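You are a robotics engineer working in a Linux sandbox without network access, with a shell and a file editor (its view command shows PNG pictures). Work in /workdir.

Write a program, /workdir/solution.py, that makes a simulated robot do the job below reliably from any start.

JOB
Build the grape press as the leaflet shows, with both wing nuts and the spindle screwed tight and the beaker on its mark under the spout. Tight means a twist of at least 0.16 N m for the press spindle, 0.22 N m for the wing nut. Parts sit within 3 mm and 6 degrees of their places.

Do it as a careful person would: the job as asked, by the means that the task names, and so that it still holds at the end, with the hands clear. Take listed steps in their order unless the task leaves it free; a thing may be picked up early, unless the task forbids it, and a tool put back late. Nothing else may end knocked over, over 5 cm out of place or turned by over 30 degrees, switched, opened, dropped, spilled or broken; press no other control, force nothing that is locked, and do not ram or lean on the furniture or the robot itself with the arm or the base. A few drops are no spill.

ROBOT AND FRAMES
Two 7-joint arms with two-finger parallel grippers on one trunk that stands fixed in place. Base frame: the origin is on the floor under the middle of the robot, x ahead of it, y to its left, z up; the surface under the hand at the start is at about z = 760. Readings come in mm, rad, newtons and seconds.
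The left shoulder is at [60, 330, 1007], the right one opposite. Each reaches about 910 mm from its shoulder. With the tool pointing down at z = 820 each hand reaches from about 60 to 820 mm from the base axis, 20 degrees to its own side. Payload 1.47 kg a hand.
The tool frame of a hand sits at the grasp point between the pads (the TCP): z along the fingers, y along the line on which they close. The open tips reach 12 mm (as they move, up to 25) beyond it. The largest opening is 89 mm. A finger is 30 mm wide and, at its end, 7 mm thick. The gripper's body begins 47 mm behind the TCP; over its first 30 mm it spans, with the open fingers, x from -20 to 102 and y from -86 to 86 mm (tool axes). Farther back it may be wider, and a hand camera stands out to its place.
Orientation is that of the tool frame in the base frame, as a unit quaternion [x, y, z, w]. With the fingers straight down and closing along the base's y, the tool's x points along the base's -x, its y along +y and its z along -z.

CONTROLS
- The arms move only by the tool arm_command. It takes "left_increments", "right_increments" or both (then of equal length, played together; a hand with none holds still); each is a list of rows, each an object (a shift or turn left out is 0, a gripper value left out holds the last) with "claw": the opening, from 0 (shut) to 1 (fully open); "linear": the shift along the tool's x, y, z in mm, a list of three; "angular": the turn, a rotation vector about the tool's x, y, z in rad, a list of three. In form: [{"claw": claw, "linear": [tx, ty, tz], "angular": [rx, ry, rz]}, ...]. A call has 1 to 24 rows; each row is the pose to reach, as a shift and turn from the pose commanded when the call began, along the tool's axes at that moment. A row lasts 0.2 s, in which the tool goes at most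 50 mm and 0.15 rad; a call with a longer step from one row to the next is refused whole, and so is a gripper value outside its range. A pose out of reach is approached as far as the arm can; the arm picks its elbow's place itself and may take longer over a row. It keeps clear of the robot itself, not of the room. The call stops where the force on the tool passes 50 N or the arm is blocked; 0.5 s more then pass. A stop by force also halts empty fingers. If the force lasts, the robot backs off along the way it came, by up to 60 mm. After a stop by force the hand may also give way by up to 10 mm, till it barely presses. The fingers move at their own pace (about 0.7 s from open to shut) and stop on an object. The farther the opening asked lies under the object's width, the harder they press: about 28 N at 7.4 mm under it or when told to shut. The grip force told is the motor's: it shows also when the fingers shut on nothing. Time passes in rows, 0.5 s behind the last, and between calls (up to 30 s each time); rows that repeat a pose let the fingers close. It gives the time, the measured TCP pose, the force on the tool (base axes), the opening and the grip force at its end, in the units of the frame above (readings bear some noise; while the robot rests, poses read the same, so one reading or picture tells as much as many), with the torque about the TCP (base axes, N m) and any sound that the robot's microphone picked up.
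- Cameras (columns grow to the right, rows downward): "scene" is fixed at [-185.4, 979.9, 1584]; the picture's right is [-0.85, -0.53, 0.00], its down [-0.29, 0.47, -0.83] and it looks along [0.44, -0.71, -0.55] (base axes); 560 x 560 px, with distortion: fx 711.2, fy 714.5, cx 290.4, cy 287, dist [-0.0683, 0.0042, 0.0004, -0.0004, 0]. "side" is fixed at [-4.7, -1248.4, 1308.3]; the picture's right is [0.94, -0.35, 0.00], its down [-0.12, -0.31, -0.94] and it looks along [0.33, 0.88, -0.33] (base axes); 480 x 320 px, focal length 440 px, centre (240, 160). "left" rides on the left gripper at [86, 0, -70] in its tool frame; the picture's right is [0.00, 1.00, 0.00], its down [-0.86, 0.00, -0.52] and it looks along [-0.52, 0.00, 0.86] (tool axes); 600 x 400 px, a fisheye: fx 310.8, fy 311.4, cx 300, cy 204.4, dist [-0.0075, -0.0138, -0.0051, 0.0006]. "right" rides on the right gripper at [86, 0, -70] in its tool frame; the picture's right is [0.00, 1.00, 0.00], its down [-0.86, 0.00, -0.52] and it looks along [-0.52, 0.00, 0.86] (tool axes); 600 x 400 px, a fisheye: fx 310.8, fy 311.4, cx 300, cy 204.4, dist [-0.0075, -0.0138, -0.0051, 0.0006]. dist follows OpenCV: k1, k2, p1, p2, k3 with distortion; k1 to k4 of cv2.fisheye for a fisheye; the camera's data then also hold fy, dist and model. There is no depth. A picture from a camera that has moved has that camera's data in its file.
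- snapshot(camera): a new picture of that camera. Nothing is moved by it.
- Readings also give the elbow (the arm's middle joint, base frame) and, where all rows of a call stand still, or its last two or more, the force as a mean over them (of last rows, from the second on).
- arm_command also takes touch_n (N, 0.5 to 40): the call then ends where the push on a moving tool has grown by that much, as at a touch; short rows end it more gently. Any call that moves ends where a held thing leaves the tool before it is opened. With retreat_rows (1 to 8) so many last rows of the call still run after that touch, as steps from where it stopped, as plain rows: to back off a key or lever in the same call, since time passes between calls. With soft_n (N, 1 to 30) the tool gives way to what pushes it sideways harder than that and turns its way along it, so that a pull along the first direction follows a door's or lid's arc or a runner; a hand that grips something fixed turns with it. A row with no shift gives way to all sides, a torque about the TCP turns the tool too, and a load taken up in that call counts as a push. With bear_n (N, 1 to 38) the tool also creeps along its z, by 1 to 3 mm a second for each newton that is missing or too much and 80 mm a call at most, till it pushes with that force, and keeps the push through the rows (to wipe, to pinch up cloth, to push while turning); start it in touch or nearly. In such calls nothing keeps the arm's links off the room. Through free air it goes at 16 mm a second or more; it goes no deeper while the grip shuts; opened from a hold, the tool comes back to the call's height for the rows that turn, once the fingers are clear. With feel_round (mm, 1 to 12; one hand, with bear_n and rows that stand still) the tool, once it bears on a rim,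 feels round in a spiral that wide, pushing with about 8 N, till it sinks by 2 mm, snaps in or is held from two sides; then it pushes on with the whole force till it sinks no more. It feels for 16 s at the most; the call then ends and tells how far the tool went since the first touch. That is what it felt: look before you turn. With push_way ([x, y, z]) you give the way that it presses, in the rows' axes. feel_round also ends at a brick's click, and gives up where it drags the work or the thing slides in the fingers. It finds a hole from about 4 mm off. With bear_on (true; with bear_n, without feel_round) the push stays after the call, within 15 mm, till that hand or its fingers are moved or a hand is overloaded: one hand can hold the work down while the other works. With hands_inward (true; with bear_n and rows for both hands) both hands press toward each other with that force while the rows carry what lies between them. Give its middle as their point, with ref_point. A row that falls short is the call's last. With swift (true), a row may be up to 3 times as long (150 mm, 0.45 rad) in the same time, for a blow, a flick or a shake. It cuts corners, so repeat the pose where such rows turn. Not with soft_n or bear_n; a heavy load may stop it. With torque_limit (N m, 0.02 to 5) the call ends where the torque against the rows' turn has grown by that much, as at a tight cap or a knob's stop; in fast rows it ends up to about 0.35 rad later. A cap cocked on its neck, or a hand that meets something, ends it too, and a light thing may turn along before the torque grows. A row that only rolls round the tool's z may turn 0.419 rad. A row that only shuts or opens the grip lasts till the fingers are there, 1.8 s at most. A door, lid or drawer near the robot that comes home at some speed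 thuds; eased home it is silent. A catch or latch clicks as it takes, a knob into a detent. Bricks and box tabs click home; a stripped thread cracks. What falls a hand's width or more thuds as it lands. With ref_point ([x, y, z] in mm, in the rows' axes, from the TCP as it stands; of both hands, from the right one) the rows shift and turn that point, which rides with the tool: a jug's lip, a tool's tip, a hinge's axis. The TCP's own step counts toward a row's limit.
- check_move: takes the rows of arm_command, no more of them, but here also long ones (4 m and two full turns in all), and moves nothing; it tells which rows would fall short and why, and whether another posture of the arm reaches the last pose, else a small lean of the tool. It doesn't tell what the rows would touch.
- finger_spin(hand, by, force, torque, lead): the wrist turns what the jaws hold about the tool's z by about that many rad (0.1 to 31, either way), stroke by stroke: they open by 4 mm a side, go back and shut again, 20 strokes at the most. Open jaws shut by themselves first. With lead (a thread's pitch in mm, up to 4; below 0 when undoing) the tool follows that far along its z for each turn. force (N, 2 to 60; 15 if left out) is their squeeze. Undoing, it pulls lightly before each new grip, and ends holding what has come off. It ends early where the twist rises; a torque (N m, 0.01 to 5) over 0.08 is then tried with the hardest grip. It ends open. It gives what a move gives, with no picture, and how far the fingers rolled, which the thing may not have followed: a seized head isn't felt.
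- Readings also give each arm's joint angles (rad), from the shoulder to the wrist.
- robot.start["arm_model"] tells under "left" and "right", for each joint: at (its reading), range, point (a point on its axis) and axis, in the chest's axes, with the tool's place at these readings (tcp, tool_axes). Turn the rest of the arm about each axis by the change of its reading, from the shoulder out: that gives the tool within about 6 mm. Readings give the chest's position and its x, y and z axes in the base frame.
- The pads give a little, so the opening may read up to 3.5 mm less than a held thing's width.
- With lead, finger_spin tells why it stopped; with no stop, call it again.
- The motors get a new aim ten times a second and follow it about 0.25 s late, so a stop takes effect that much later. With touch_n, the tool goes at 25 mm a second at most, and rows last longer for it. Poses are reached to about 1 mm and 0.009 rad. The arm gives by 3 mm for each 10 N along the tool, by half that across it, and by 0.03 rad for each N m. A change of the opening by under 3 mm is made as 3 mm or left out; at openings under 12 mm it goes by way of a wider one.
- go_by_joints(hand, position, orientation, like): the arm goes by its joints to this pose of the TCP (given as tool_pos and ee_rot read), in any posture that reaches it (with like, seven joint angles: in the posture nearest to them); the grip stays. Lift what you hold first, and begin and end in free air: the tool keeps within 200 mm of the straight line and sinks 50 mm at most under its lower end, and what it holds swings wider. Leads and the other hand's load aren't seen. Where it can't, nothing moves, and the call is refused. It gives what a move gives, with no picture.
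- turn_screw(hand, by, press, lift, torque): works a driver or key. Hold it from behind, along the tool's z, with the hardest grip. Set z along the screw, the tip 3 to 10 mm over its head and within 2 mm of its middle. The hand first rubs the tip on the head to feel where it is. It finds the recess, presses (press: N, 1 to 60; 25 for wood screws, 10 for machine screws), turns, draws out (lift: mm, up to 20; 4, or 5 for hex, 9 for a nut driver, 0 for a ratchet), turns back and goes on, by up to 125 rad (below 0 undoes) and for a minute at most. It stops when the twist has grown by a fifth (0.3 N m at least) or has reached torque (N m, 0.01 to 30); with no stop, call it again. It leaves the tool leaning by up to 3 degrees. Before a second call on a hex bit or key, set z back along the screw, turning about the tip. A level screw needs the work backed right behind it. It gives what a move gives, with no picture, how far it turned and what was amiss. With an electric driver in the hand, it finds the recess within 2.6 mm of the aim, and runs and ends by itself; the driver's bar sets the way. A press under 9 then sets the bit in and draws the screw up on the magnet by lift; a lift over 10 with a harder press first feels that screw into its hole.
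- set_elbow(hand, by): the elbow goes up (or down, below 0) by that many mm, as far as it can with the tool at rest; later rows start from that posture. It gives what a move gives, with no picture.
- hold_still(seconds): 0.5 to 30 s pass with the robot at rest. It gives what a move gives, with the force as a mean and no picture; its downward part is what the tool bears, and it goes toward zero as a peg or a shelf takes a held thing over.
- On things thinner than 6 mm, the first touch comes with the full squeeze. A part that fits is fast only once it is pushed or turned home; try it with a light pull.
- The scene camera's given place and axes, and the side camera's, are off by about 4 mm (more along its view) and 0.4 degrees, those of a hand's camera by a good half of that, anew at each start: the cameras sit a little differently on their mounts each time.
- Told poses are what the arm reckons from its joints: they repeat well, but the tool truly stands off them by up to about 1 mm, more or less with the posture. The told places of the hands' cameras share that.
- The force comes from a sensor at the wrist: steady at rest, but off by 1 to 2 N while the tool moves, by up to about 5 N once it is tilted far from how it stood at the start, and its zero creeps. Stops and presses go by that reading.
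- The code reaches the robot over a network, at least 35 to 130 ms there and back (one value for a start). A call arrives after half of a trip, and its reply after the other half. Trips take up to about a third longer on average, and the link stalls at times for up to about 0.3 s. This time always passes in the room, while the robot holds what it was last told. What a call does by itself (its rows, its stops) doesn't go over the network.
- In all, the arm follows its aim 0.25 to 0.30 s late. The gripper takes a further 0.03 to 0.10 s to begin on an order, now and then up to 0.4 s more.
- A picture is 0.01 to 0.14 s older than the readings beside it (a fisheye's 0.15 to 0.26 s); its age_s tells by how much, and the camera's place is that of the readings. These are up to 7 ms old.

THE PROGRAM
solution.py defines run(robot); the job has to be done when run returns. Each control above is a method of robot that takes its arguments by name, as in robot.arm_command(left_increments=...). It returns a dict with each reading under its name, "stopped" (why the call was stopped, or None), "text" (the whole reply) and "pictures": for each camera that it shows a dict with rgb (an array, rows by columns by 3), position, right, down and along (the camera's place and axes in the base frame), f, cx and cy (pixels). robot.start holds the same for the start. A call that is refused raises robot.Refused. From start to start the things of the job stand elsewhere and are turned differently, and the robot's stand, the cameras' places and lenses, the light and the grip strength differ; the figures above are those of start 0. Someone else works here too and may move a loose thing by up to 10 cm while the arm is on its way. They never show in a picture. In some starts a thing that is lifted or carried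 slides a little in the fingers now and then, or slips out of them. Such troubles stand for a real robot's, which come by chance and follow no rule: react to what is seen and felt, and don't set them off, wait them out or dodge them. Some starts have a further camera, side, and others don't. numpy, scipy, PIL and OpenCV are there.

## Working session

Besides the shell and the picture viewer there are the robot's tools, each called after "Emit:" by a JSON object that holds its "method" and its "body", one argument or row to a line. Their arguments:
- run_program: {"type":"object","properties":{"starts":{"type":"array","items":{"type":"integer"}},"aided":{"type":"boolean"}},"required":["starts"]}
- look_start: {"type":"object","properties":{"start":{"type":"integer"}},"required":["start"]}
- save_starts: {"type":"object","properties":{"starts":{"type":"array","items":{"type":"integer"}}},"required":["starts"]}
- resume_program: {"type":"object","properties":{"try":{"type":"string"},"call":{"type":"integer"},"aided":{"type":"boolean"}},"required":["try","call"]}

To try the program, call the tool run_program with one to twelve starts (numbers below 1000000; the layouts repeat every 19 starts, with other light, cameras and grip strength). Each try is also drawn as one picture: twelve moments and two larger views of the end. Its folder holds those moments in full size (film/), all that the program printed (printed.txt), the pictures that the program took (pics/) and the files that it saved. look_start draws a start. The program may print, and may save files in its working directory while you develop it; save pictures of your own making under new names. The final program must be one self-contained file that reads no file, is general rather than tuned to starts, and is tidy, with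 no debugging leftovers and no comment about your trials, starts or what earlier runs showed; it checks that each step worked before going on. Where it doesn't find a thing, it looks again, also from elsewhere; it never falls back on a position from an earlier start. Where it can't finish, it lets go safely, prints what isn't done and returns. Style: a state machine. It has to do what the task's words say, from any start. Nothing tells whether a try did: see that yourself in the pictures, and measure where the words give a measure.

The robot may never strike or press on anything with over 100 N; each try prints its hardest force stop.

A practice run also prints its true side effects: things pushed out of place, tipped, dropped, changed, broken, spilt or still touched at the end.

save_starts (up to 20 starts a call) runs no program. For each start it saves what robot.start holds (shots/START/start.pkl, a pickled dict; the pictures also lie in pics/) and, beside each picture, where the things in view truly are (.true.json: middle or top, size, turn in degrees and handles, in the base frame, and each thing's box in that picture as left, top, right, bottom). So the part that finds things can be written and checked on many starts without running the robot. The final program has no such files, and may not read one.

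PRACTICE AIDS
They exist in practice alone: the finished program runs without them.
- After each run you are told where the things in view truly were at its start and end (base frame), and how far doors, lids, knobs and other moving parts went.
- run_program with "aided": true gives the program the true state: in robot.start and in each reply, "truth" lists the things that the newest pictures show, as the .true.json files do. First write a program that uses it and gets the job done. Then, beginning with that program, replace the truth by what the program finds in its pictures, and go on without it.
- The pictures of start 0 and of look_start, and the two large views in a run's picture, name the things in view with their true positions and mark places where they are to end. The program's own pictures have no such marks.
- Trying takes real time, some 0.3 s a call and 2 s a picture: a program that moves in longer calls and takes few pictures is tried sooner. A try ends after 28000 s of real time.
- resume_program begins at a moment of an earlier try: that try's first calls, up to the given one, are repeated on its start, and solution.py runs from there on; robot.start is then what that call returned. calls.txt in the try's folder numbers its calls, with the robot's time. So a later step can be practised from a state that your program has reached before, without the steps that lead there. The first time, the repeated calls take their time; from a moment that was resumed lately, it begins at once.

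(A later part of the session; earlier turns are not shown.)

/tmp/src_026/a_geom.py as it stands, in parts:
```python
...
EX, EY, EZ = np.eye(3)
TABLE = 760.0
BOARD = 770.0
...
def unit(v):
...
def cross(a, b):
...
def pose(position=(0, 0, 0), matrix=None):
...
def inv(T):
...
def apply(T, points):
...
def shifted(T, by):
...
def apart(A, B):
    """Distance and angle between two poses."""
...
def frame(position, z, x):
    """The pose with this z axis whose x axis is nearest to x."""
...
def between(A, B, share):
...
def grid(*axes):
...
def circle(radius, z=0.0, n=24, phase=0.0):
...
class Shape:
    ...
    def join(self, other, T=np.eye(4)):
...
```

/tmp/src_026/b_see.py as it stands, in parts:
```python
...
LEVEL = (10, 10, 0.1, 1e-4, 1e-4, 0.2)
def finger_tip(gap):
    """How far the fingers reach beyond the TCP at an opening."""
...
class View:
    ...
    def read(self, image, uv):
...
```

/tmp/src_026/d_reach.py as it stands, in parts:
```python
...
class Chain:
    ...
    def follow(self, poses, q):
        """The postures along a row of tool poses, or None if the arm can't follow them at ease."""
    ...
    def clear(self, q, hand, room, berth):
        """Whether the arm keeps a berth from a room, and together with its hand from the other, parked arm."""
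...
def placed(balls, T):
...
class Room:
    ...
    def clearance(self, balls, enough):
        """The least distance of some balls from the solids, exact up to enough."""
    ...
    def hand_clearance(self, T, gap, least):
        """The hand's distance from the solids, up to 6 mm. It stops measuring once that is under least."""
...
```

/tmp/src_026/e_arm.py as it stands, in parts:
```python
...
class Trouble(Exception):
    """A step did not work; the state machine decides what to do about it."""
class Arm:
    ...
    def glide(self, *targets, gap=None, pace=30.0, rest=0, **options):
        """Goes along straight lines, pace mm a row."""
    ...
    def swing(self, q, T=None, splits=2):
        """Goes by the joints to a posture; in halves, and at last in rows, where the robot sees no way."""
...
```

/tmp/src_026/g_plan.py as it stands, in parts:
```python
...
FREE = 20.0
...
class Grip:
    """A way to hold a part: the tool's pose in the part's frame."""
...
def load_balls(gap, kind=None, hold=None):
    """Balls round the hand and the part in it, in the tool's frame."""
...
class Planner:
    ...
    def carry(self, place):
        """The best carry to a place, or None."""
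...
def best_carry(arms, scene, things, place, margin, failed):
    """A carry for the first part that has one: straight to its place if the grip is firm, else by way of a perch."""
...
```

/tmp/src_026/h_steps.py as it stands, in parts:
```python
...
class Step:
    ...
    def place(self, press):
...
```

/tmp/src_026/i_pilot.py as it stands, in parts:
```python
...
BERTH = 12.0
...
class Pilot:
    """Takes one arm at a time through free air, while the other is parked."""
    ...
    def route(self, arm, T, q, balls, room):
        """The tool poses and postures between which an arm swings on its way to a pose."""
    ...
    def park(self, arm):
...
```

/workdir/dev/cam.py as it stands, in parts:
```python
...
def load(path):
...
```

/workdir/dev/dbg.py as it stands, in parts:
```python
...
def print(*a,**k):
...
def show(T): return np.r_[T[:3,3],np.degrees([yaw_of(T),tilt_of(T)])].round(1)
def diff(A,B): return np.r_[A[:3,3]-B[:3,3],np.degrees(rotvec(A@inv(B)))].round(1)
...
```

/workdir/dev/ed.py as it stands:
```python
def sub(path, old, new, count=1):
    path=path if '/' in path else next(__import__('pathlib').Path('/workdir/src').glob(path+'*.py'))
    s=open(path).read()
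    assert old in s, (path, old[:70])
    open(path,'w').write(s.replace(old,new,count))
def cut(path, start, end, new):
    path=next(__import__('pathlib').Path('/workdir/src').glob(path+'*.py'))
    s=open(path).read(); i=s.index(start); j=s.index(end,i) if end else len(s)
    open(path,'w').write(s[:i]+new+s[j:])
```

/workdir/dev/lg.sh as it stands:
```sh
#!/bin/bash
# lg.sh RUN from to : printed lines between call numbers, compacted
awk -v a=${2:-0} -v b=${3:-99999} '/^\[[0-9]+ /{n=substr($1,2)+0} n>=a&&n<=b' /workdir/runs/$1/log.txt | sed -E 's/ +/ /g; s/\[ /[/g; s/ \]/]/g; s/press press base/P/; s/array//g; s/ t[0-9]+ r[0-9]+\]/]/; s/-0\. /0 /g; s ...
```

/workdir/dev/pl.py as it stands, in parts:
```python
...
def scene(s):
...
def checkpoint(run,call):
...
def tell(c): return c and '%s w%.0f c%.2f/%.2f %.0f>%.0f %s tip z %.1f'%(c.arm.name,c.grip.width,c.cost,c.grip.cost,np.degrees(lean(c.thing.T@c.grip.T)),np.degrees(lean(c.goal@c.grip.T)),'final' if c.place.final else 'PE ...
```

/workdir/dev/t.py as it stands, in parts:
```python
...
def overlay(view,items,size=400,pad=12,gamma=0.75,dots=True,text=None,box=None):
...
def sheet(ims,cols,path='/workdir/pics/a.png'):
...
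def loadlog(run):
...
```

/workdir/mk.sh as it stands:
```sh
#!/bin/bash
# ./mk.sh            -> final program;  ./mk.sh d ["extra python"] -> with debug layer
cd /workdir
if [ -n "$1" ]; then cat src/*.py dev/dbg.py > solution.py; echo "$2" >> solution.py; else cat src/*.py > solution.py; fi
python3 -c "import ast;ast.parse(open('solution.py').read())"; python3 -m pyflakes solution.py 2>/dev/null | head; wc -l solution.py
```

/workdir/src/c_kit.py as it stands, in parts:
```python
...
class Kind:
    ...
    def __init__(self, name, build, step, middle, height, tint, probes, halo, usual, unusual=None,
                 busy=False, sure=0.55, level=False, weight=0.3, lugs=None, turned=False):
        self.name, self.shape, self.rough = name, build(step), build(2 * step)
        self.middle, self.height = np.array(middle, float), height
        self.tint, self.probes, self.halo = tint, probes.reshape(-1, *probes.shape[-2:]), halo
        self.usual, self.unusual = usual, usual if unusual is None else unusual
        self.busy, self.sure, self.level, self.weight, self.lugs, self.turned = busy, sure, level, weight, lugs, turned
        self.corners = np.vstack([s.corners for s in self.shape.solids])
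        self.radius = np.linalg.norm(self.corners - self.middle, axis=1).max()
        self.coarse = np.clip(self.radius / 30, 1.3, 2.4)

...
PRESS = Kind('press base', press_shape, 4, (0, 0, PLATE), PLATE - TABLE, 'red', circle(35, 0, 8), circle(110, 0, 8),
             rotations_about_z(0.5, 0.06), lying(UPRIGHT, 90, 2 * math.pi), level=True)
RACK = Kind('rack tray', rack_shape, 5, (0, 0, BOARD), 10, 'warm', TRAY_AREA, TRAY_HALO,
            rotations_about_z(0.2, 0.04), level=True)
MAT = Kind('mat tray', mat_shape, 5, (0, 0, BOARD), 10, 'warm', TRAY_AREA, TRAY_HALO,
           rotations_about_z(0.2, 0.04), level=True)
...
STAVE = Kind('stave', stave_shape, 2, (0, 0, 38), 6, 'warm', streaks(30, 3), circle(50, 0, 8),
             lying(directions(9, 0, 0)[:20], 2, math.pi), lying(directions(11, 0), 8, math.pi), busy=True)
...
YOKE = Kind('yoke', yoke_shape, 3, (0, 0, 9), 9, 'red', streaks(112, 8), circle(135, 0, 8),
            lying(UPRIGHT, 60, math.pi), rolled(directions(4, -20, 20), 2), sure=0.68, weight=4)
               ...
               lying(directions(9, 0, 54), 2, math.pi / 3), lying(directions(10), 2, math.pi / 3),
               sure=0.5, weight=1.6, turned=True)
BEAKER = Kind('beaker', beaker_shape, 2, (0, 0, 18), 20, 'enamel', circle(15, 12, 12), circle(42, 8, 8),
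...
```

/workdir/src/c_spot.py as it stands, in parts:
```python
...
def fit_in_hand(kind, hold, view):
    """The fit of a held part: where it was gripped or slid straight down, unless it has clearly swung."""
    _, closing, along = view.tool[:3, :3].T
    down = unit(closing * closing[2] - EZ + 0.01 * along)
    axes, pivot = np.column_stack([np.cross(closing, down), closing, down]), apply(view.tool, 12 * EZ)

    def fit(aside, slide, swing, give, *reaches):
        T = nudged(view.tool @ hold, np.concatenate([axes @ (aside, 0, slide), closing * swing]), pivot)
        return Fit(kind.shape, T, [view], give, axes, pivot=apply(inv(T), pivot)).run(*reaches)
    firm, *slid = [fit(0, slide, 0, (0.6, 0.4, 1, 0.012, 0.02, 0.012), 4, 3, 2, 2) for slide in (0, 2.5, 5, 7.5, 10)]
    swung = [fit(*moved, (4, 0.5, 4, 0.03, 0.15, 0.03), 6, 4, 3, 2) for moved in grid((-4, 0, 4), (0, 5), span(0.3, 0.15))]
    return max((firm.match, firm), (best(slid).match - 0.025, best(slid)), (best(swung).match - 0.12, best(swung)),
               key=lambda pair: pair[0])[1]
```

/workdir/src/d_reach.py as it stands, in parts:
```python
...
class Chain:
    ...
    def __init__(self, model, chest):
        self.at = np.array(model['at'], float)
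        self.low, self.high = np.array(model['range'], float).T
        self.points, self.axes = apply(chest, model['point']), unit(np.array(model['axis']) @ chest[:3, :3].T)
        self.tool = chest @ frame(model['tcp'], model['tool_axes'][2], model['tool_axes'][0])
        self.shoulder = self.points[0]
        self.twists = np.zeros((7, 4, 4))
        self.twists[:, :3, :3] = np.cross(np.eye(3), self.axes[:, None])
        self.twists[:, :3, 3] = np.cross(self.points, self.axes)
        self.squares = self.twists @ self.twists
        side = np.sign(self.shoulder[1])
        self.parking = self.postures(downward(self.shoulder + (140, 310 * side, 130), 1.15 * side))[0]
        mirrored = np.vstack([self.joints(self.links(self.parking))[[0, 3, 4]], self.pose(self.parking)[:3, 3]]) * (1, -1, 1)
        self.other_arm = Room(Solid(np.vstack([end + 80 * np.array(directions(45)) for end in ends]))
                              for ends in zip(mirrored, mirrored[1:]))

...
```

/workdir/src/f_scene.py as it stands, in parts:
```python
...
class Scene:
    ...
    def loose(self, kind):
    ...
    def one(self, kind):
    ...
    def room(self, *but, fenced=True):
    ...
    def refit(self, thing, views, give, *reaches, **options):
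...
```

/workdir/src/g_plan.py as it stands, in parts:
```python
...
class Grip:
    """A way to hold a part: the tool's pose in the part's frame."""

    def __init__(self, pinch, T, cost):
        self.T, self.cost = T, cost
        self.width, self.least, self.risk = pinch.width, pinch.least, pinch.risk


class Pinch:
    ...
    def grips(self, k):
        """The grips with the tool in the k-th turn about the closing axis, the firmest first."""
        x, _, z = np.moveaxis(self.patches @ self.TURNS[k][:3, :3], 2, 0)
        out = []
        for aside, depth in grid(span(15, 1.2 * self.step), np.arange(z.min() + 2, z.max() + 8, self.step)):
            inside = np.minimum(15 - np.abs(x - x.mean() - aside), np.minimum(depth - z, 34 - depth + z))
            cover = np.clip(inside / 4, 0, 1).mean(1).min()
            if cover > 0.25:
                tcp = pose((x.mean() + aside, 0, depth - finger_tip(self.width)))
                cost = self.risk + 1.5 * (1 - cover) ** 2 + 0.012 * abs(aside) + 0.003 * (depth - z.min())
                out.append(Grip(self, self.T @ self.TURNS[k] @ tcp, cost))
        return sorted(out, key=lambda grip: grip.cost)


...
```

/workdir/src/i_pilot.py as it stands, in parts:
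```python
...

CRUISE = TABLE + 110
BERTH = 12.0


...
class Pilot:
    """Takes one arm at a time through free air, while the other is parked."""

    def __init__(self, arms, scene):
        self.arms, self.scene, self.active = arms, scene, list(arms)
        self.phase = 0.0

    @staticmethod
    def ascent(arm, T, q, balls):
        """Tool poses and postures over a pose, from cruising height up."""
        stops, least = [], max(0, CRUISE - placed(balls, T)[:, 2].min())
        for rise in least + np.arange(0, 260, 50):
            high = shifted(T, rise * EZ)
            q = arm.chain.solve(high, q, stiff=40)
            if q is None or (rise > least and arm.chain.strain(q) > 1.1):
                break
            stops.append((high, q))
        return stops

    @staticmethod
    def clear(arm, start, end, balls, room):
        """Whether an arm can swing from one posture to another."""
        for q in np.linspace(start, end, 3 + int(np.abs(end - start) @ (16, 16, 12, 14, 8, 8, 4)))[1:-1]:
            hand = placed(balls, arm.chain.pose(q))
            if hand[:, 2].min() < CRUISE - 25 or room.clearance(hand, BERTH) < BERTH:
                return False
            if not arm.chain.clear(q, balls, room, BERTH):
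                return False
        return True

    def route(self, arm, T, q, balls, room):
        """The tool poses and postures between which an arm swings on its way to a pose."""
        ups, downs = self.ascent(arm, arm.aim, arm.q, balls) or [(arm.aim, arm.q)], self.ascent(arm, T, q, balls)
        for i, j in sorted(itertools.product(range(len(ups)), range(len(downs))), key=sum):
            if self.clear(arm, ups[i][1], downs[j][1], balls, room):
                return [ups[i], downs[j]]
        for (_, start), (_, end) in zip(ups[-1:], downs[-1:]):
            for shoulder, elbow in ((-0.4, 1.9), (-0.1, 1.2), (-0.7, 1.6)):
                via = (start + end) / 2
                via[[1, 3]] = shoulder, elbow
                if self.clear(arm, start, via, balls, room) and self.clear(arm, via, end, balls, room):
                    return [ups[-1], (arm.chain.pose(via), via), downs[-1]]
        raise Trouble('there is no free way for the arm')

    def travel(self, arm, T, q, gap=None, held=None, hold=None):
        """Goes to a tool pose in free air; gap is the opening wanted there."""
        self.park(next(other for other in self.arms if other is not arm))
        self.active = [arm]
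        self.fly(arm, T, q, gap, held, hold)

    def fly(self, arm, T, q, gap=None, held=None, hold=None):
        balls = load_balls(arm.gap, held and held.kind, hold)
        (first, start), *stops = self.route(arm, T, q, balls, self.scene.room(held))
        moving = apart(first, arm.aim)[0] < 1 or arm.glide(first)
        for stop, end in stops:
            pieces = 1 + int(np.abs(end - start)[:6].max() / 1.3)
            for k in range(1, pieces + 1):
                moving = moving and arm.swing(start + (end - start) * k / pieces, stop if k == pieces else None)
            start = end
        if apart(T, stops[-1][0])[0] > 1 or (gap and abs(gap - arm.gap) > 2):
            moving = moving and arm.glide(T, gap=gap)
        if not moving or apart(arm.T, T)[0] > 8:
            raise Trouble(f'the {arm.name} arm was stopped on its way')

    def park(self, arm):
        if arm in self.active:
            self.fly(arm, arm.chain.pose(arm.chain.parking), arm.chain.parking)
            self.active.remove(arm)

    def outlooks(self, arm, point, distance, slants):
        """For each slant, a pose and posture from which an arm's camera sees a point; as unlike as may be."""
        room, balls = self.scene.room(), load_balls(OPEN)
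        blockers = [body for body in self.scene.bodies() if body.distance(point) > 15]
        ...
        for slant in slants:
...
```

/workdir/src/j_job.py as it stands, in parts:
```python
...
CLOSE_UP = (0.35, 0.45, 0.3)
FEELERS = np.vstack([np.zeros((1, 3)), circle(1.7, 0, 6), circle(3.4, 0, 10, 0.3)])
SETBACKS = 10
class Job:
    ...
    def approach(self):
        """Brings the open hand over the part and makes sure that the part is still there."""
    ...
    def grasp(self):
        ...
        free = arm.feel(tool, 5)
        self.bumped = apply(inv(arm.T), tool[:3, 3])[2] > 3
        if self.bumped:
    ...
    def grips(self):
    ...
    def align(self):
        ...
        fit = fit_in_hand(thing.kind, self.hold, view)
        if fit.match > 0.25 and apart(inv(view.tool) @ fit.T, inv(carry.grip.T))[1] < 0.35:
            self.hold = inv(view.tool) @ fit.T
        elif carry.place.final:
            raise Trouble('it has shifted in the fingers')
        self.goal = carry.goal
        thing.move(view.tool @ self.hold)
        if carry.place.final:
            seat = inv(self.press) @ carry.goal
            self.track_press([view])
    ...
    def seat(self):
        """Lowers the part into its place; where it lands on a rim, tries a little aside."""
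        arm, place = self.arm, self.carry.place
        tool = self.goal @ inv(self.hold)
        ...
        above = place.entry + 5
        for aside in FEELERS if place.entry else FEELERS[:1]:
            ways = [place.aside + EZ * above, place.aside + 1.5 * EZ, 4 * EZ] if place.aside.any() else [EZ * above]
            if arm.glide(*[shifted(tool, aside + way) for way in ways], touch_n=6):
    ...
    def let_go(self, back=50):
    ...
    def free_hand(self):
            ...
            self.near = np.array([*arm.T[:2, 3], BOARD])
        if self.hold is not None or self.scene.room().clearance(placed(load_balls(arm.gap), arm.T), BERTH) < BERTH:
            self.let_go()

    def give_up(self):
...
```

View /workdir/pics/a.png

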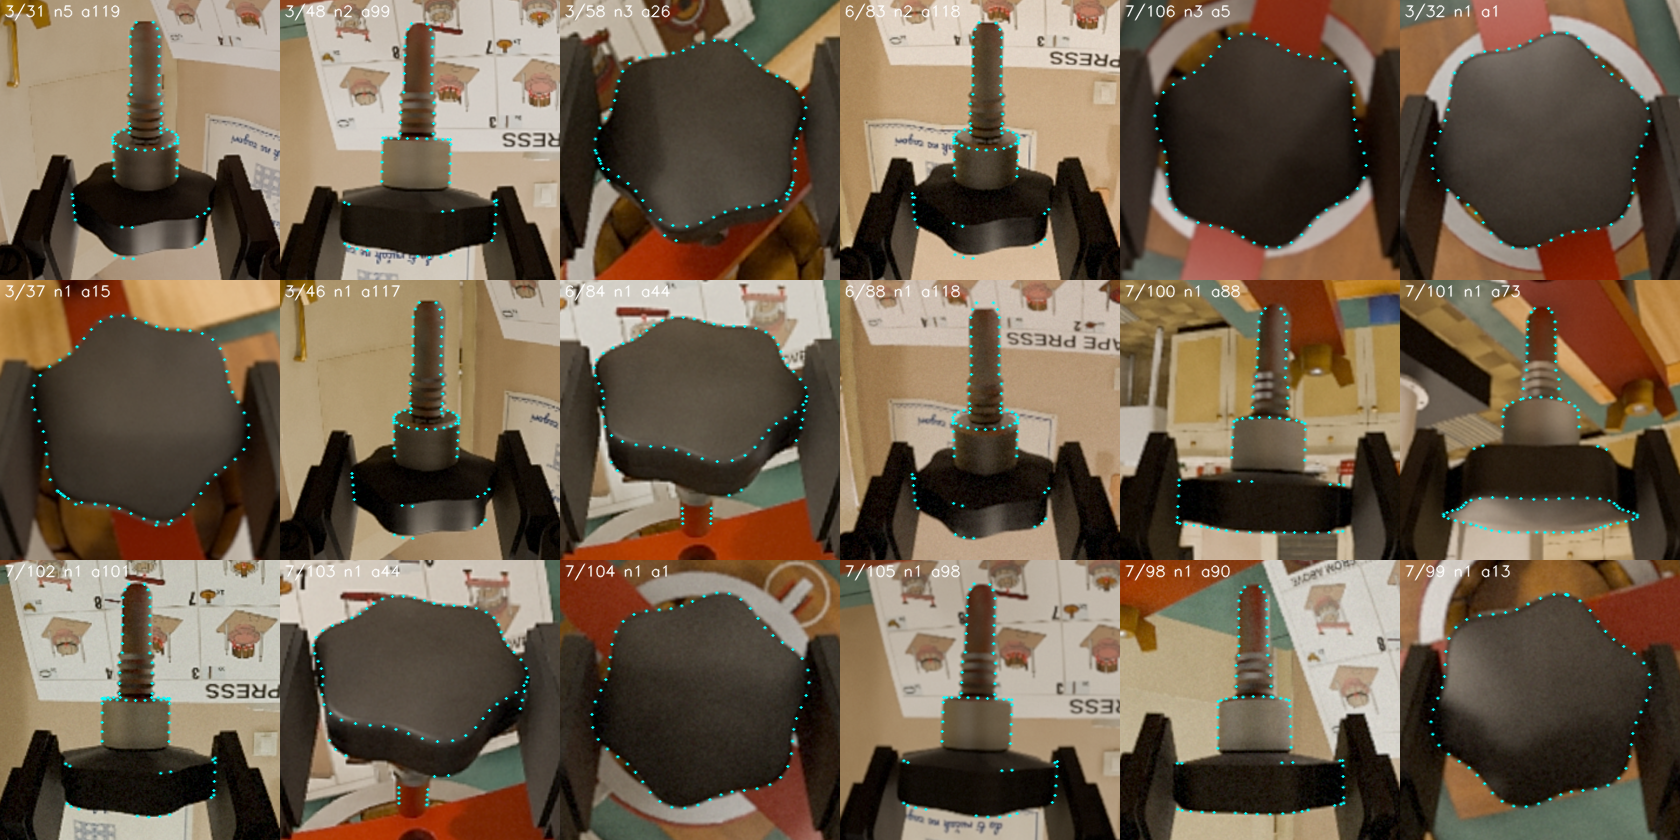

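```bash
cd /workdir; cat > /tmp/w4.py <<'EOF'
exec(open('/workdir/dev/pl.py').read())
V,D=loadlog('027_start106'); arms,sc,th,step=checkpoint('027_start106',485)
R=sc.one(RACK); print('yoke in rack',show(inv(R.T)@th.T))
for c,n,k,r in D['trace']:
    if c in(472,495,529,549) and r:
        a='left' if 'left_increments' in k else 'right'; T=pose(r[a+'_tool_pos'],Rotation.from_quat(r[a+'_ee_rot']).as_matrix()); g=r[a+'_finger_gap']
        print(c,a,g,show(inv(R.T)@T),'tip z',apply(T,EZ*finger_tip(g))[2],sc.room(th).hand_clearance(T,g,-9),sc.room().hand_clearance(T,g,-9))
f=sc.refit(R,V[79:82],LEVEL,5,4,3,2); print(f.match,diff(f.T,R.T))
ims=[overlay(V[n],[(YOKE.rough,th.T),(RACK.shape,R.T)],500,box=(130,30,470,370),text=str(n)) for n in (78,80,82)]
V,D=loadlog('027_start97')
for c,v in enumerate(D['views']):
    if 160<v['call']<290: print(c,v['call'],end='; ')
sheet(ims,3)
EOF
OPENBLAS_NUM_THREADS=1 python3 /tmp/w4.py;  bash dev/lg.sh 027_start97 163 290 | cut -c1-520
```

```text
yoke in rack [-32.15 -45.06 769.96 175.53   0.  ]
472 right 40.0 [-29.36  -5.07 802.03 -94.16 179.49] tip z 778.7133230628981 0.7343514101134474 0.7343514101134474
495 left 40.0 [-28.86  -5.87 802.33  85.84 179.84] tip z 779.0124879809379 0.9759633904068892 0.9759633904068892
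529 left 40.0 [-29.16   0.83 802.13 -94.18 165.03] tip z 779.5991854691814 1.2595415073369054 1.2595415073369054
549 left 39.7 [-28.56   0.13 802.33  85.69 164.94] tip z 779.7807186401095 1.7381212201109975 1.7381212201109975
0.919486808126833 [ 0.17 -0.64 -0.16 -0.    0.   -0.27]
31 163; 32 168; 33 178; 34 186; 35 190; 36 193; 37 196; 38 199; 39 202; 40 205; 41 210; 42 219; 43 229; 44 233; 45 236; 46 239; 47 242; 48 245; 49 248; 50 251; 51 254; 52 257; 53 261; 54 271; 55 282; 56 285; 57 288; 
[163] seated 
[163] next_step === 4 stave
[163] plan  | right w9 c0.43/0.17 0>0 final [332. 220. 808.]
[163] approach  | rec stave v[32] m0.78 e73 d[1.4 -0.6 0.1 0 0 -0.]
[168] grasp  | feel free [0 -0.1 0.5] F[-0.1 0 -0.2] | shut 9.1 F[-0.2 0 -0.2]
[173] transport 
[176] align  | hand stave v33 m0.52 d[0.1 0.4 10.1 -0.4 0.1 0.3] | P v[33] m0.83 e1554 d[0.1 0.1 -0.3 0 0 0.]
[178] seat  | feel touch [0.6 0.6 13.3] F[-0.8 0 1.2] | feel touch [0.1 0 13.2] F[-0.5 -0.1 0.9]
[182] release 
[184] check  | P v[34] m0.84 e1571 d[0.1 0.2 0 0. 0 -0.] | rec stave v[34] m0.62 e39 d[0.1 -0.3 -0.3 -0.3 0.3 0.3] | P v[35, 36, 37] m0.84 e4578 d[0. 0.8 0.2 0 0. 0.] | rec stave v[35, 36, 37] m0.52 e67 d[-0.7 -0.2 -2.4 0.2 0.1 1.1] |stave, check: it does not sit right
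[196] recover 
[196] find  | rec stave v[38, 39, 40] m0.80 e229 d[-0.3 0.7 0.5 0.3 0 0.2]
[205] seated 
[205] next_step === 5 stave
[205] plan  | right w9 c0.37/0.26 0>0 final [277. 220. 808.]
[205] approach  | rec stave v[41] m0.73 e61 d[2.3 -0.7 0.1 0 0. -0.]
[210] grasp  | feel free [0.5 0.5 -0.2] F[-0.1 0.2 -0.1] | shut 8.8 F[-0.4 0.3 0.1]
[214] transport 
[217] align  | hand stave v42 m0.66 d[0.3 0.4 10.3 -0.4 0.2 -0.1] | P v[42] m0.84 e1499 d[-0.1 -0.2 -0.2 0 0 0.1]
[219] seat  | feel touch [-0.1 0.5 14.4] F[-0.1 0.4 0.3] | feel touch [1.3 0.6 13.7] F[0. 0.2 0.2] | feel touch [-0.7 -1. 13.3] F[0. -0.1 0.2]
[225] release 
[227] check  | P v[43] m0.80 e1329 d[0.3 -0.2 -0.1 0 0 0.] | rec stave v[43] m0.35 e-7 d[0.8 -2.4 0.7 -2.5 0.2 -11.5] | P v[44, 45, 46] m0.82 e4430 d[-0.3 -0.7 0 0 0 -0.1] | rec stave v[44, 45, 46] m0.19 e-125 d[0.6 0.9 0.1 1.9 -0.2 1.5] |stave, check: it does not sit right
[239] recover 
[239] find  | rec stave v[47, 48, 49] m0.21 e-110 d[-0.2 1.4 0.7 0.8 1.5 3.2] | closely stave v[47, 48, 49] 21.1s (0.78, 209, ([441.6, -15.7, 864.8]), ([0.4, 0.2, 0.9])) | rec stave v[50, 51, 52] m0.79 e253 d[0 0.1 0.1 -0.1 0 -0.3]
[257] plan  | right w28 c1.00/0.18 27>15 PERCH [442. -16. 865.]
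[257] approach  | rec stave v[53] m0.76 e71 d[-0.3 -0.2 -0.1 0 0 -0.]
[261] grasp  | feel free [0. 0.4 0.] F[0.3 0.1 -0.8] | shut 28.0 F[0.4 0.1 -0.6]
[266] transport 
[269] align  | hand stave v54 m0.78 d[0. 0.3 -0.1 -0.2 0.4 0.1]
[271] seat  | feel touch [1.4 0.1 2.7] F[0.1 0.3 0.9]
[275] release 
[277] find  | rec stave v[55, 56, 57] m0.79 e248 d[-0.4 -0.6 0.3 -0.2 0.7 0.2]
[288] plan  | right w9 c0.37/0.26 0>0 final [333. 116. 808.]
[288] approach  | rec stave v[58] m0.78 e73 d[-0.3 0.6 0 0. 0 -0.]
```

View /workdir/pics/a.png

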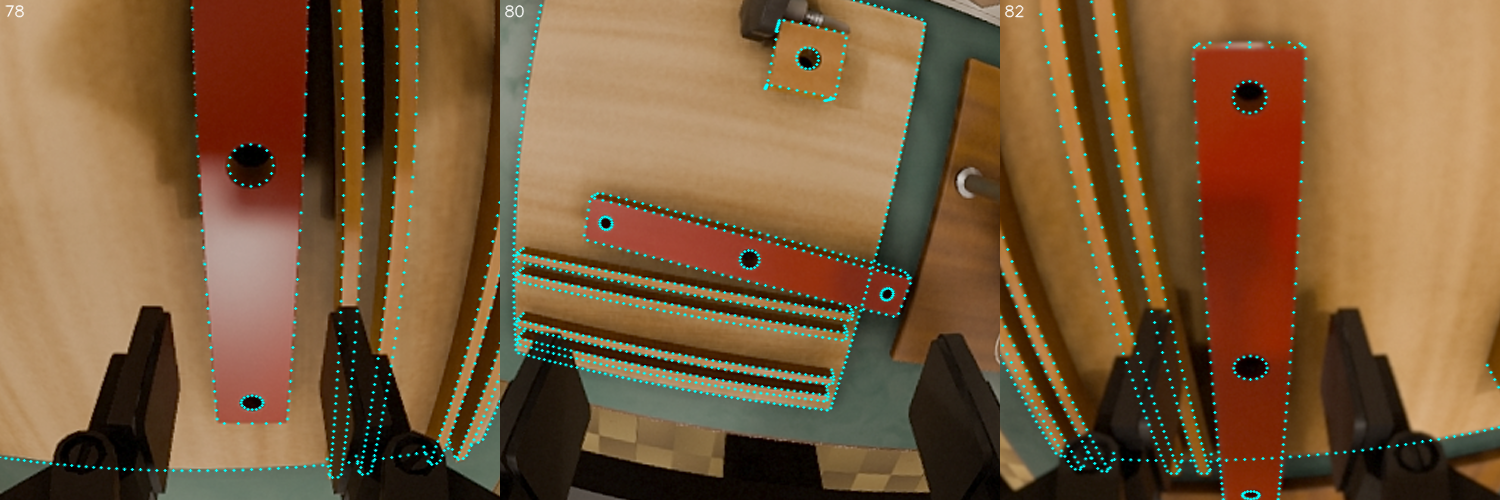

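```bash
cd /workdir; OPENBLAS_NUM_THREADS=1 python3 dev/fits.py 027_start97 30,33,34,42,43,44 300; grep -h "hand " runs/02[367]*/log.txt | sed -E 's/ +/ /g; s/\[ /[/' | awk '{s=$0; sub(/.*d\[/,"",s); split(s,a," "); if (a[3]>3.5||a[3]<-3.5||a[1]>3.5||a[1]<-3.5) print}' | tr '\n' ';' | sed 's/ hand //g' | cut -c1-2500
```

```text
stave v33 m0.65 d[0.3 0.3 3.9 -0.1 0.5 0.2];stave v33 m0.67 d[0.6 0.3 5.2 -0.2 0.6 0.4];stave v36 m0.61 d[-0.6 0.1 5.6 0.1 -0.4 0.2];yoke v60 m0.80 d[-0.4 0.1 3.6 0.1 -0.3 0.5];wing nut v74 m0.28 d[-6.9 1.4 1.2 -2.1 6.3 1.8];stave v46 m0.73 d[-0.1 -0.1 3.7 0.2 1.2 -0.1]; ! 676 ['rightout of reach, approached as far as the arm can: row 1 (row 1: the arm would meet the other arm; short by 20.0 mm and 0.0 rad)'];wing nut v63 m0.46 d[-5.3 0.8 7.2 -0.8 -1.3 -1.9];wing nut v66 m0.34 d[-6.8 0.5 1.4 -1.2 -1.2 1.7];wing nut v76 m0.72 d[-1.9 0.4 3.6 1.1 5.1 -1.9];wing nut v132 m0.43 d[-6.1 1. 8.1 -0.4 -2.1 -2.9]; ! 1302 ['leftout of reach, approached as far as the arm can: row 8 (row 8: the arm would meet the other arm; short by 16.0 mm and 0.052 rad)']; ! 1303 ['leftout of reach, approached as far as the arm can: row 1 (row 1: the arm would meet the other arm; short by 24.0 mm and 0.0 rad)'];stave v34 m0.66 d[-22.3 -0.5 19.4 0.1 -16.7 -0.3];stave v42 m0.73 d[0.8 0.1 4.3 0. 1. 0.2];stave v60 m0.69 d[0.3 -0.1 4.1 0.1 0.8 0.3]; ! 501 ['leftout of reach, approached as far as the arm can: row 7 (row 7: the arm would meet the other arm; short by 16.0 mm and 0.035 rad)']; ! 502 ['leftout of reach, approached as far as the arm can: row 1 (row 1: the arm would meet the other arm; short by 26.0 mm and 0.017 rad)'];top ring v96 m0.66 d[-0.8 0.3 4. -0.1 3.6 -0.2];yoke v117 m0.37 d[5.1 0.1 1.5 1.3 -32. -3.3]; ! 331 ['rightout of reach, approached as far as the arm can: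 row 1 (row 1: the arm would meet the other arm; short by 2.0 mm and 0.105 rad)']; ! 333 ['rightout of reach, approached as far as the arm can: row 1 (row 1: the arm would meet the other arm; short by 2.0 mm and 0.122 rad)']; ! 336 ['rightout of reach, approached as far as the arm can: row 1 (row 1: the arm would meet the other arm; short by 2.0 mm and 0.122 rad)']; ! 338 ['rightout of reach, approached as far as the arm can: row 1 (row 1: the arm would meet the other arm; short by 2.0 mm and 0.122 rad)'];stave v68 m0.69 d[-18. 0.1 12.8 -0. -12.1 0.1]; ! 541 ['rightout of reach, approached as far as the arm can: row 4 (row 4: the arm would meet the other arm; short by 5.0 mm and 0.157 rad)'];lower hoop v113 m0.62 d[0.7 -0.2 4.7 0. 1.1 0.1];stave v28 m0.64 d[-4. -0.3 2.8 0.1 0.1 0.1];stave v52 m0.63 d[-1.5 -0.1 8.9 0. -0.8 -0.1];stave v65 m0.67 d[0.1 0.3 4.3 -0.2 0.5 0.1];lower hoop v78 m0.56 d[-1.6 -0.6 7. -0.4 -9.8 -0.8];top ring v101 m0.74 d[-1.1 0.4 5.8 -0.1 -2.3 0.3];plunger v104 m0.68 d[-0.4 -0. 4.2 -0.1 -0.7
```

View /workdir/pics/a.png

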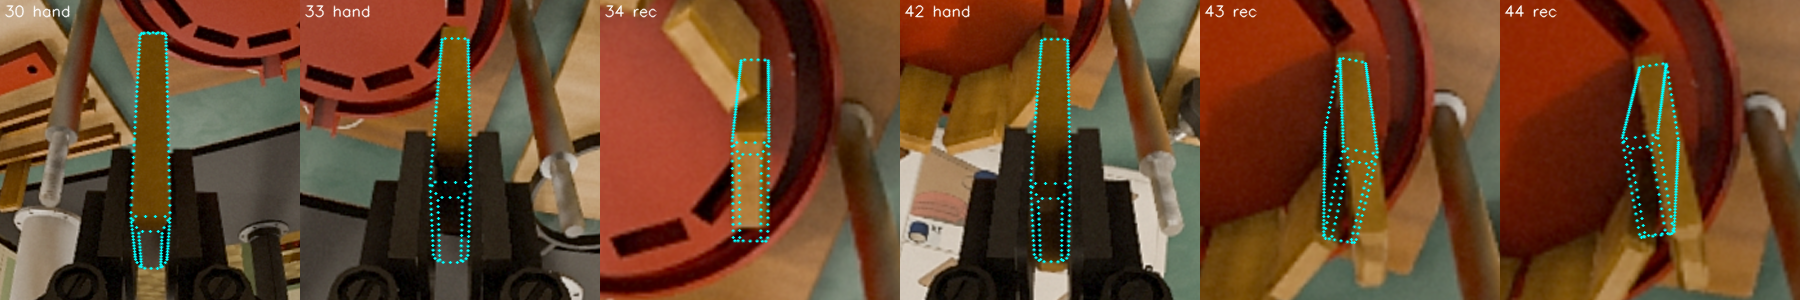

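```bash
cd /workdir; python3 - <<'EOF'
import re,glob,collections,numpy as np
C=collections.defaultdict(list); H=collections.defaultdict(list)
for d in sorted(sum([glob.glob(f'/workdir/runs/{p}*') for p in ('023','026','027')],[])):
    state=None
    for l in open(d+'/log.txt'):
        m=re.match(r'\[(\d+) t(\d+) r\d+\] (\w+)',l)
        if m: state=m.group(3)
        m=re.match(r'    rec (.*) v\[\d+\] m([\d.]+)',l)
        if m and state=='approach': C[m.group(1)].append(float(m.group(2)))
        m=re.match(r'    hand (.*) v\d+ m([\d.]+)',l)
        if m: H[m.group(1)].append(float(m.group(2)))
for k in C: print(k,len(C[k]),sorted(C[k])[:14],np.median(C[k]))
print()
for k in H: print(k,len(H[k]),sorted(H[k])[:12],np.median(H[k]))
EOF
cat > /tmp/w5.py <<'EOF'
exec(open('/workdir/dev/pl.py').read())
D=pickle.load(open('/workdir/runs/027_start98/log.pkl','rb')); last={}; out=[]
for c,n,k,r in D['trace']:
    if not r or 'left_tool_pos' not in r: continue
    if n=='go_by_joints' and last:
        a=k['hand']; dq=np.abs(np.array(r[a+'_joint angles'])-last[a+'_joint angles']); out.append((round(math.dist(r[a+'_tool_pos'],last[a+'_tool_pos'])),round(dq[:6].max(),2),round(dq[6],2),round(r['time']-last['time'],1)))
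    last=r
print(sorted(out)[::5])
EOF
OPENBLAS_NUM_THREADS=1 python3 /tmp/w5.py
```

```text
stave 388 [0.27, 0.3, 0.34, 0.39, 0.4, 0.55, 0.57, 0.59, 0.61, 0.61, 0.62, 0.62, 0.63, 0.63] 0.79
lower hoop 50 [0.54, 0.54, 0.55, 0.55, 0.56, 0.56, 0.57, 0.57, 0.59, 0.6, 0.6, 0.6, 0.6, 0.61] 0.635
top ring 39 [0.06, 0.66, 0.67, 0.7, 0.72, 0.72, 0.73, 0.75, 0.75, 0.75, 0.75, 0.75, 0.75, 0.75] 0.76
plunger 37 [0.09, 0.58, 0.6, 0.62, 0.64, 0.66, 0.66, 0.67, 0.67, 0.67, 0.67, 0.68, 0.68, 0.69] 0.71
yoke 45 [0.38, 0.57, 0.61, 0.67, 0.74, 0.75, 0.79, 0.79, 0.79, 0.79, 0.79, 0.8, 0.8, 0.8] 0.82
wing nut 157 [0.12, 0.38, 0.38, 0.39, 0.41, 0.42, 0.43, 0.48, 0.5, 0.5, 0.51, 0.54, 0.56, 0.56] 0.73
spindle 46 [0.21, 0.29, 0.34, 0.41, 0.42, 0.43, 0.43, 0.46, 0.46, 0.46, 0.47, 0.47, 0.47, 0.48] 0.62
beaker 37 [0.54, 0.56, 0.57, 0.58, 0.59, 0.6, 0.6, 0.61, 0.61, 0.63, 0.63, 0.63, 0.65, 0.66] 0.7

stave 352 [0.52, 0.52, 0.53, 0.54, 0.54, 0.55, 0.56, 0.56, 0.56, 0.57, 0.57, 0.58] 0.705
lower hoop 34 [0.44, 0.46, 0.46, 0.48, 0.49, 0.51, 0.51, 0.52, 0.52, 0.52, 0.52, 0.52] 0.545
top ring 31 [0.44, 0.45, 0.49, 0.5, 0.51, 0.51, 0.52, 0.53, 0.53, 0.53, 0.53, 0.53] 0.54
plunger 33 [0.6, 0.6, 0.64, 0.67, 0.68, 0.68, 0.68, 0.68, 0.69, 0.69, 0.7, 0.7] 0.71
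yoke 35 [0.1, 0.37, 0.73, 0.74, 0.77, 0.77, 0.77, 0.78, 0.78, 0.78, 0.78, 0.78] 0.79
wing nut 129 [0.2, 0.28, 0.28, 0.31, 0.32, 0.32, 0.34, 0.42, 0.43, 0.46, 0.5, 0.5] 0.71
spindle 33 [0.55, 0.56, 0.57, 0.57, 0.59, 0.62, 0.63, 0.63, 0.65, 0.66, 0.67, 0.68] 0.69
beaker 28 [0.46, 0.49, 0.53, 0.54, 0.54, 0.55, 0.56, 0.58, 0.59, 0.6, 0.63, 0.63] 0.655
[(5, 0.44, 1.53, 2.6), (21, 0.32, 2.33, 3.4), (34, 0.52, 2.25, 4.2), (45, 0.21, 0.38, 1.1), (62, 1.1, 0.03, 2.0), (83, 0.75, 0.47, 1.8), (118, 0.66, 0.5, 1.7), (147, 0.78, 4.2, 9.7), (246, 1.01, 0.03, 1.9), (275, 0.6, 1.16, 2.1), (290, 0.93, 1.07, 2.8), (305, 0.85, 0.29, 1.9), (330, 0.71, 2.39, 3.5), (339, 0.87, 0.23, 2.7), (347, 0.63, 0.26, 6.9), (370, 1.02, 0.42, 2.0), (395, 0.78, 0.44, 2.4), (415, 1.12, 1.15, 2.8), (422, 0.65, 2.61, 3.7), (446, 1.15, 4.45, 5.8), (523, 0.88, 1.16, 2.5)]
```

```bash
cd /workdir; cp -r src /tmp/src_027; cat > /tmp/e5.py <<'EOF'
exec(open('/workdir/dev/ed.py').read())
cut('i_',"    def travel(self","    def park(self",'''    @staticmethod
    def skim(poses, balls, room):
        """Some tool poses, each just so high that the load passes over the things, with even slopes between."""
        heights = []
        for T in poses:
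            hand = placed(balls, T)
            rises = LOW - hand[:, 2].min() + np.arange(0, 330, 15)
            free = (rise for rise in rises if room.clearance(hand + (0, 0, rise, 0), FREE) >= FREE)
            heights.append(T[2, 3] + next(free, rises[-1]))
        steps = np.arange(len(poses))
        heights = (heights - 50 * np.maximum(0, np.abs(steps - steps[:, None]) - 1)).max(1)
        return [shifted(T, EZ * (height - T[2, 3])) for T, height in zip(poses, heights)]

    def low_way(self, arm, T, q, balls, room):
        """Tool poses that carry a part low to a pose, round the front of the press rather than over it; or None."""
        count = 3 + int(max(math.dist(arm.aim[:2, 3], T[:2, 3]) / 28, np.abs(q - arm.q).max() / 0.1))
        turns = [arm.aim, *map(arm.chain.pose, np.linspace(arm.q, q, count)[1:-1]), T]
        line, tray = np.linspace(arm.aim[:3, 3], T[:3, 3], count), self.scene.one(MAT).T
        aside = np.maximum(0, apply(inv(tray), line)[:, 0] + 125) * np.sin(np.linspace(0, math.pi, count)) ** 0.6
        ways = []
        for bulge in (0, 0.5, 1):
            poses = [pose(at, turned[:3, :3]) for at, turned in zip(line - np.outer(bulge * aside, tray[:3, 0]), turns)]
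            way = [arm.aim, *self.skim(poses, balls, room), T]
            points = np.array([step[:3, 3] for step in way])
            ways.append((np.linalg.norm(np.diff(points, axis=0), axis=1) @ (points[1:, 2] - BOARD), way[1:]))
        for _, way in sorted(ways, key=lambda pair: pair[0]):
            path = arm.chain.follow(way, arm.q)
            if path and np.abs(path[-1] - q).max() < 0.7 and all(arm.chain.clear(q, balls, room, BERTH) for q in path):
                if all(room.clearance(placed(balls, step), BERTH) >= BERTH for step in way):
                    return way
        return None

    def travel(self, arm, T, q, gap=None, held=None, hold=None):
        """Goes to a tool pose in free air; gap is the opening wanted there."""
        self.park(next(other for other in self.arms if other is not arm))
        self.active = [arm]
        self.fly(arm, T, q, gap, held, hold)

    def fly(self, arm, T, q, gap=None, held=None, hold=None):
        balls, room = load_balls(arm.gap, held and held.kind, hold), self.scene.room(held)
        if held and (way := self.low_way(arm, T, q, balls, room)):
            arrived = arm.glide(*way, pace=36) and (np.abs(arm.q - q).max() < 0.25 or arm.swing(q, T))
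        else:
            arrived = self.take_route(arm, self.route(arm, T, q, balls, room), T, gap)
        if not arrived or apart(arm.T, T)[0] > 8:
            raise Trouble(f'the {arm.name} arm was stopped on its way')

    @staticmethod
    def take_route(arm, route, T, gap):
        """Rises to a route, swings along it and sinks to a pose. Tells whether nothing stopped the arm."""
        (first, start), *stops = route
        moving = apart(first, arm.aim)[0] < 1 or arm.glide(first)
        for stop, end in stops:
            pieces = 1 + int(np.abs(end - start)[:6].max() / 1.3)
            for k in range(1, pieces + 1):
                moving = moving and arm.swing(start + (end - start) * k / pieces, stop if k == pieces else None)
            start = end
        if apart(T, stops[-1][0])[0] > 1 or (gap and abs(gap - arm.gap) > 2):
            moving = moving and arm.glide(T, gap=gap)
        return moving

''')
sub('i_',"CRUISE = TABLE + 110\n","CRUISE = TABLE + 110\nLOW = BOARD + 45\n")
sub('d_',"end + 80 * np.array","end + 100 * np.array")
# feelers
sub('j_',"FEELERS = np.vstack([np.zeros((1, 3)), circle(1.7, 0, 6), circle(3.4, 0, 10, 0.3)])",
 "FEELERS = np.array([(0, 0), (1, 0), (-1, 0), (0, 1), (0, -1), (2, 0), (-2, 0), *grid((-1.4, 1.4), (-1.4, 1.4))])")
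sub('j_','''        """Lowers the part into its place; where it lands on a rim, tries a little aside."""
''','''        """Lowers the part into its place. Where it lands on a rim, tries aside: first the way it may have swung."""
''')
sub('j_','''        for aside in FEELERS if place.entry else FEELERS[:1]:
''','''        across = unit(tool[:3, 1] * (1, 1, 0))
        for aside in FEELERS[:None if place.entry else 1] @ (np.cross(across, EZ), across) * self.thing.kind.play:
''')
sub('c_kit',"lugs=None, turned=False):","play=1.7, lugs=None, turned=False):")
sub('c_kit',"""        self.busy, self.sure, self.level, self.weight, self.lugs, self.turned = busy, sure, level, weight, lugs, turned
""","""        self.busy, self.sure, self.level, self.lugs, self.turned = busy, sure, level, lugs, turned
        self.weight, self.play = weight, play
""")
sub('c_kit',"sure=0.5, weight=1.6, turned=True)","sure=0.5, weight=1.6, play=4.5, turned=True)")
# spare depth
sub('g_','''    """A way to hold a part: the tool's pose in the part's frame."""

    def __init__(self, pinch, T, cost):
        self.T, self.cost = T, cost
''','''    """A way to hold a part: the tool's pose in the part's frame, and how far the fingers may stop short of it."""

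    def __init__(self, pinch, T, cost, spare):
        self.T, self.cost, self.spare = T, cost, spare
''')
sub('g_',"out.append(Grip(self, self.T @ self.TURNS[k] @ tcp, cost))","out.append(Grip(self, self.T @ self.TURNS[k] @ tcp, cost, np.clip(depth - z.min() - 7, 3, 6)))")
sub('j_',"self.bumped = apply(inv(arm.T), tool[:3, 3])[2] > 3","self.bumped = apply(inv(arm.T), tool[:3, 3])[2] > grip.spare")
# slid in the fingers
sub('j_','''        if fit.match > 0.25 and apart(inv(view.tool) @ fit.T, inv(carry.grip.T))[1] < 0.35:
            self.hold = inv(view.tool) @ fit.T
        elif carry.place.final:
            raise Trouble('it has shifted in the fingers')
''','''        hold = inv(view.tool) @ fit.T
        slid, swung = apart(inv(hold) @ pose(12 * EZ), inv(self.hold) @ pose(12 * EZ))
        if fit.match > 0.25 and swung < 0.35:
            self.hold = hold
        if carry.place.final and (self.hold is not hold or slid > 8):
            raise Trouble('it has shifted in the fingers')
''')
sub('c_spot',"for slide in (0, 2.5, 5, 7.5, 10)]","for slide in range(0, 18, 3)]")
sub('j_','''        if self.hold is not None or self.scene.room().clearance(placed(load_balls(arm.gap), arm.T), BERTH) < BERTH:
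            self.let_go()
''','''        cramped = self.scene.room().clearance(placed(load_balls(arm.gap), arm.T), BERTH) < BERTH
        if cramped or self.hold is not None:
            self.let_go(50 if cramped or self.grips() else 0)
''')
EOF
python3 /tmp/e5.py; ./mk.sh d; cat > /tmp/w6.py <<'EOF'
exec(open('/workdir/dev/pl.py').read())
ims=[]
for run in sys.argv[1].split(','):
  D=pickle.load(open(f'/workdir/runs/{run}/log.pkl','rb'))
  for call,d in D['ck'].items():
    if d['state']!='plan': continue
    arms,sc,th,step=checkpoint(run,call)
    if step.kind is STAVE and d['todo'] not in(18,13,9): continue
    P=sc.one(PRESS).T; loose=sorted(sc.loose(step.kind),key=lambda t:math.dist(t.centre,P[:3,3]))
    c=best_carry(arms,sc,[th] if th else loose,step.place(P),0.3,[])
    if not c: continue
    arm=c.arm; arm.aim=shifted(c.lift[0],20*EZ); arm.q=arm.chain.follow([c.approach[0],arm.aim],c.q_pick)[-1]
    balls=load_balls(c.grip.width,step.kind,inv(c.grip.T)); t=time.time()
    w=Pilot(arms,sc).low_way(arm,c.lower[-1],c.q_place,balls,sc.room(c.thing)); t=time.time()-t
    if w:
        p=np.array([apply(inv(P)@T@inv(c.grip.T),step.kind.middle) for T in w]); path=arm.chain.follow(w,arm.q)
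        print(call,step.kind.name,tell(c)[:-12],'%.1fs n%d'%(t,len(w)),'drift %.2f'%np.abs(path[-1]-c.q_place).max(),' '.join('%.0f,%.0f,%.0f'%tuple(x) for x in p[np.linspace(0,len(p)-1,6).astype(int)]))
    else: print(call,step.kind.name,tell(c)[:-12],'%.1fs'%t,'NONE',(c.q_place-arm.q).round(1))
EOF
export OPENBLAS_NUM_THREADS=1; (timeout -s INT 500 python3 /tmp/w6.py 027_start98 > /tmp/o0 2>&1 & timeout -s INT 500 python3 /tmp/w6.py 027_start103 > /tmp/o1 2>&1; wait); cat /tmp/o0 /tmp/o1
```

```text
2556 solution.py
70 stave right w9 c0.09/0.09 0>0 final 0.0s n12 drift 0.30 -99,197,853 -96,158,853 -90,119,868 -74,79,913 -37,40,913 56,-0,901
187 stave right w9 c0.37/0.26 0>0 final 0.0s n13 drift 0.30 -151,302,853 -132,258,853 -121,213,853 -101,145,853 -76,99,908 -17,53,961
273 stave right w9 c0.24/0.09 0>0 final 0.1s n28 drift 0.44 -148,406,868 -140,328,853 -144,250,853 -144,157,853 -126,79,853 -56,0,961
294 lower hoop right w7 c0.87/0.45 15>15 final 0.2s n25 drift 0.04 -140,-233,826 -126,-233,922 -86,-213,926 -40,-160,1001 -7,-78,1007 -0,-0,932
317 top ring right w7 c0.48/0.21 0>0 final 0.4s NONE [ 0.9 -0.5  0.   0.1 -0.   0.4  2.5]
341 plunger left w24 c0.17/0.07 0>0 final 0.2s n17 drift 0.50 64,382,861 -90,307,861 -139,231,861 -140,154,906 -102,77,966 0,-0,969
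368 yoke right w30 c0.28/0.23 0>0 final 0.5s n30 drift 0.40 -35,299,824 -29,246,824 -21,182,929 -14,118,1004 -6,53,1004 0,0,1001
393 wing nut right w22 c0.76/0.15 19>0 PERCH 0.2s n26 drift 0.60 -36,-411,826 -87,-281,826 -104,-149,930 -109,-17,930 -106,116,914 -99,222,823
426 wing nut right w40 c0.96/0.02 34>60 final 0.4s n31 drift 0.02 -99,222,904 -134,198,888 -149,172,871 -142,145,828 -100,119,837 -0,100,996
524 wing nut right w22 c1.06/0.51 18>0 PERCH 0.2s NONE [ 1.9  0.3 -0.  -0.5 -0.3 -0.1  0.5]
557 wing nut right w40 c0.97/0.02 33>60 final 0.7s n29 drift 0.18 -98,222,904 -109,166,933 -110,95,930 -100,34,933 -65,-40,961 -0,-100,996
661 spindle right w52 c0.62/0.04 24>45 final 0.4s n17 drift 0.19 110,192,857 87,153,936 65,114,1039 43,75,1047 21,37,1036 -0,0,1030
676 spindle right w52 c0.56/0.04 25>45 final 0.4s n16 drift 0.13 112,194,858 87,151,938 62,109,1041 39,67,1047 15,27,1037 -0,0,1030
755 beaker right w48 c0.39/0.07 3>30 final 0.1s NONE [ 1.6 -0.4  0.1  0.4  2.4 -1.4  3.8]
71 stave right w9 c0.09/0.09 0>0 final 0.0s n13 drift 0.22 -123,188,853 -120,151,853 -112,116,853 -84,63,898 -42,30,898 56,0,901
184 stave right w9 c0.37/0.26 0>0 final 0.1s n27 drift 0.06 -185,288,853 -151,240,853 -116,193,868 -83,146,898 -50,100,913 -17,53,961
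271 stave right w9 c0.24/0.09 0>0 final 0.1s n41 drift 0.03 -193,391,852 -173,310,852 -158,229,853 -140,148,853 -111,68,853 -56,0,961
292 lower hoop right w7 c0.79/0.43 0>0 final 0.1s n15 drift 0.05 -101,-249,823 -95,-221,853 -76,-171,1003 -55,-111,1003 -29,-46,1003 -0,0,932
314 top ring right w7 c0.48/0.21 0>0 final 0.3s n27 drift 0.35 56,-238,840 54,-177,1005 49,-124,1005 40,-78,1005 24,-38,1005 0,0,933
336 plunger right w24 c0.18/0.07 15>15 final 0.4s n36 drift 0.08 25,374,861 -127,284,868 -169,204,871 -161,129,871 -110,57,972 0,0,969
361 yoke right w30 c0.28/0.23 0>0 final 0.2s n14 drift 0.24 -70,296,824 -99,244,824 -107,168,879 -100,119,929 -63,46,959 -0,0,1001
383 wing nut right w40 c1.42/0.18 35>60 final 0.3s n27 drift 0.51 -80,-398,823 -123,-302,828 -148,-206,831 -152,-107,833 -122,-7,938 -0,100,1011
489 wing nut right w40 c3.33/1.43 12>90 final 0.0s n18 drift 0.44 7,-426,840 4,-363,843 2,-300,832 1,-218,836 0,-158,947 -0,-100,1011
517 wing nut right w40 c3.03/1.26 4>90 final 0.0s n24 drift 0.33 8,-440,825 -45,-380,826 -68,-301,828 -70,-239,829 -50,-161,893 -0,-100,996
544 wing nut right w22 c0.86/0.26 15>0 PERCH 0.2s n27 drift 0.59 8,-451,824 -108,-325,824 -148,-193,825 -157,-59,869 -150,77,824 -125,213,823
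576 wing nut right w40 c0.99/0.02 35>60 final 0.3s NONE [-1.  -0.4 -0.1  0.3 -2.6 -1.1 -0.3]
686 spindle right w52 c1.51/0.01 10>90 final 0.5s n23 drift 0.22 37,168,942 29,132,1027 23,97,1039 15,57,1048 8,27,1037 -0,-0,1030
767 beaker right w48 c0.36/0.16 15>15 final 0.2s n39 drift 0.18 72,-376,835 -89,-315,838 -142,-233,840 -148,-159,840 -141,-73,852 -140,0,868
```

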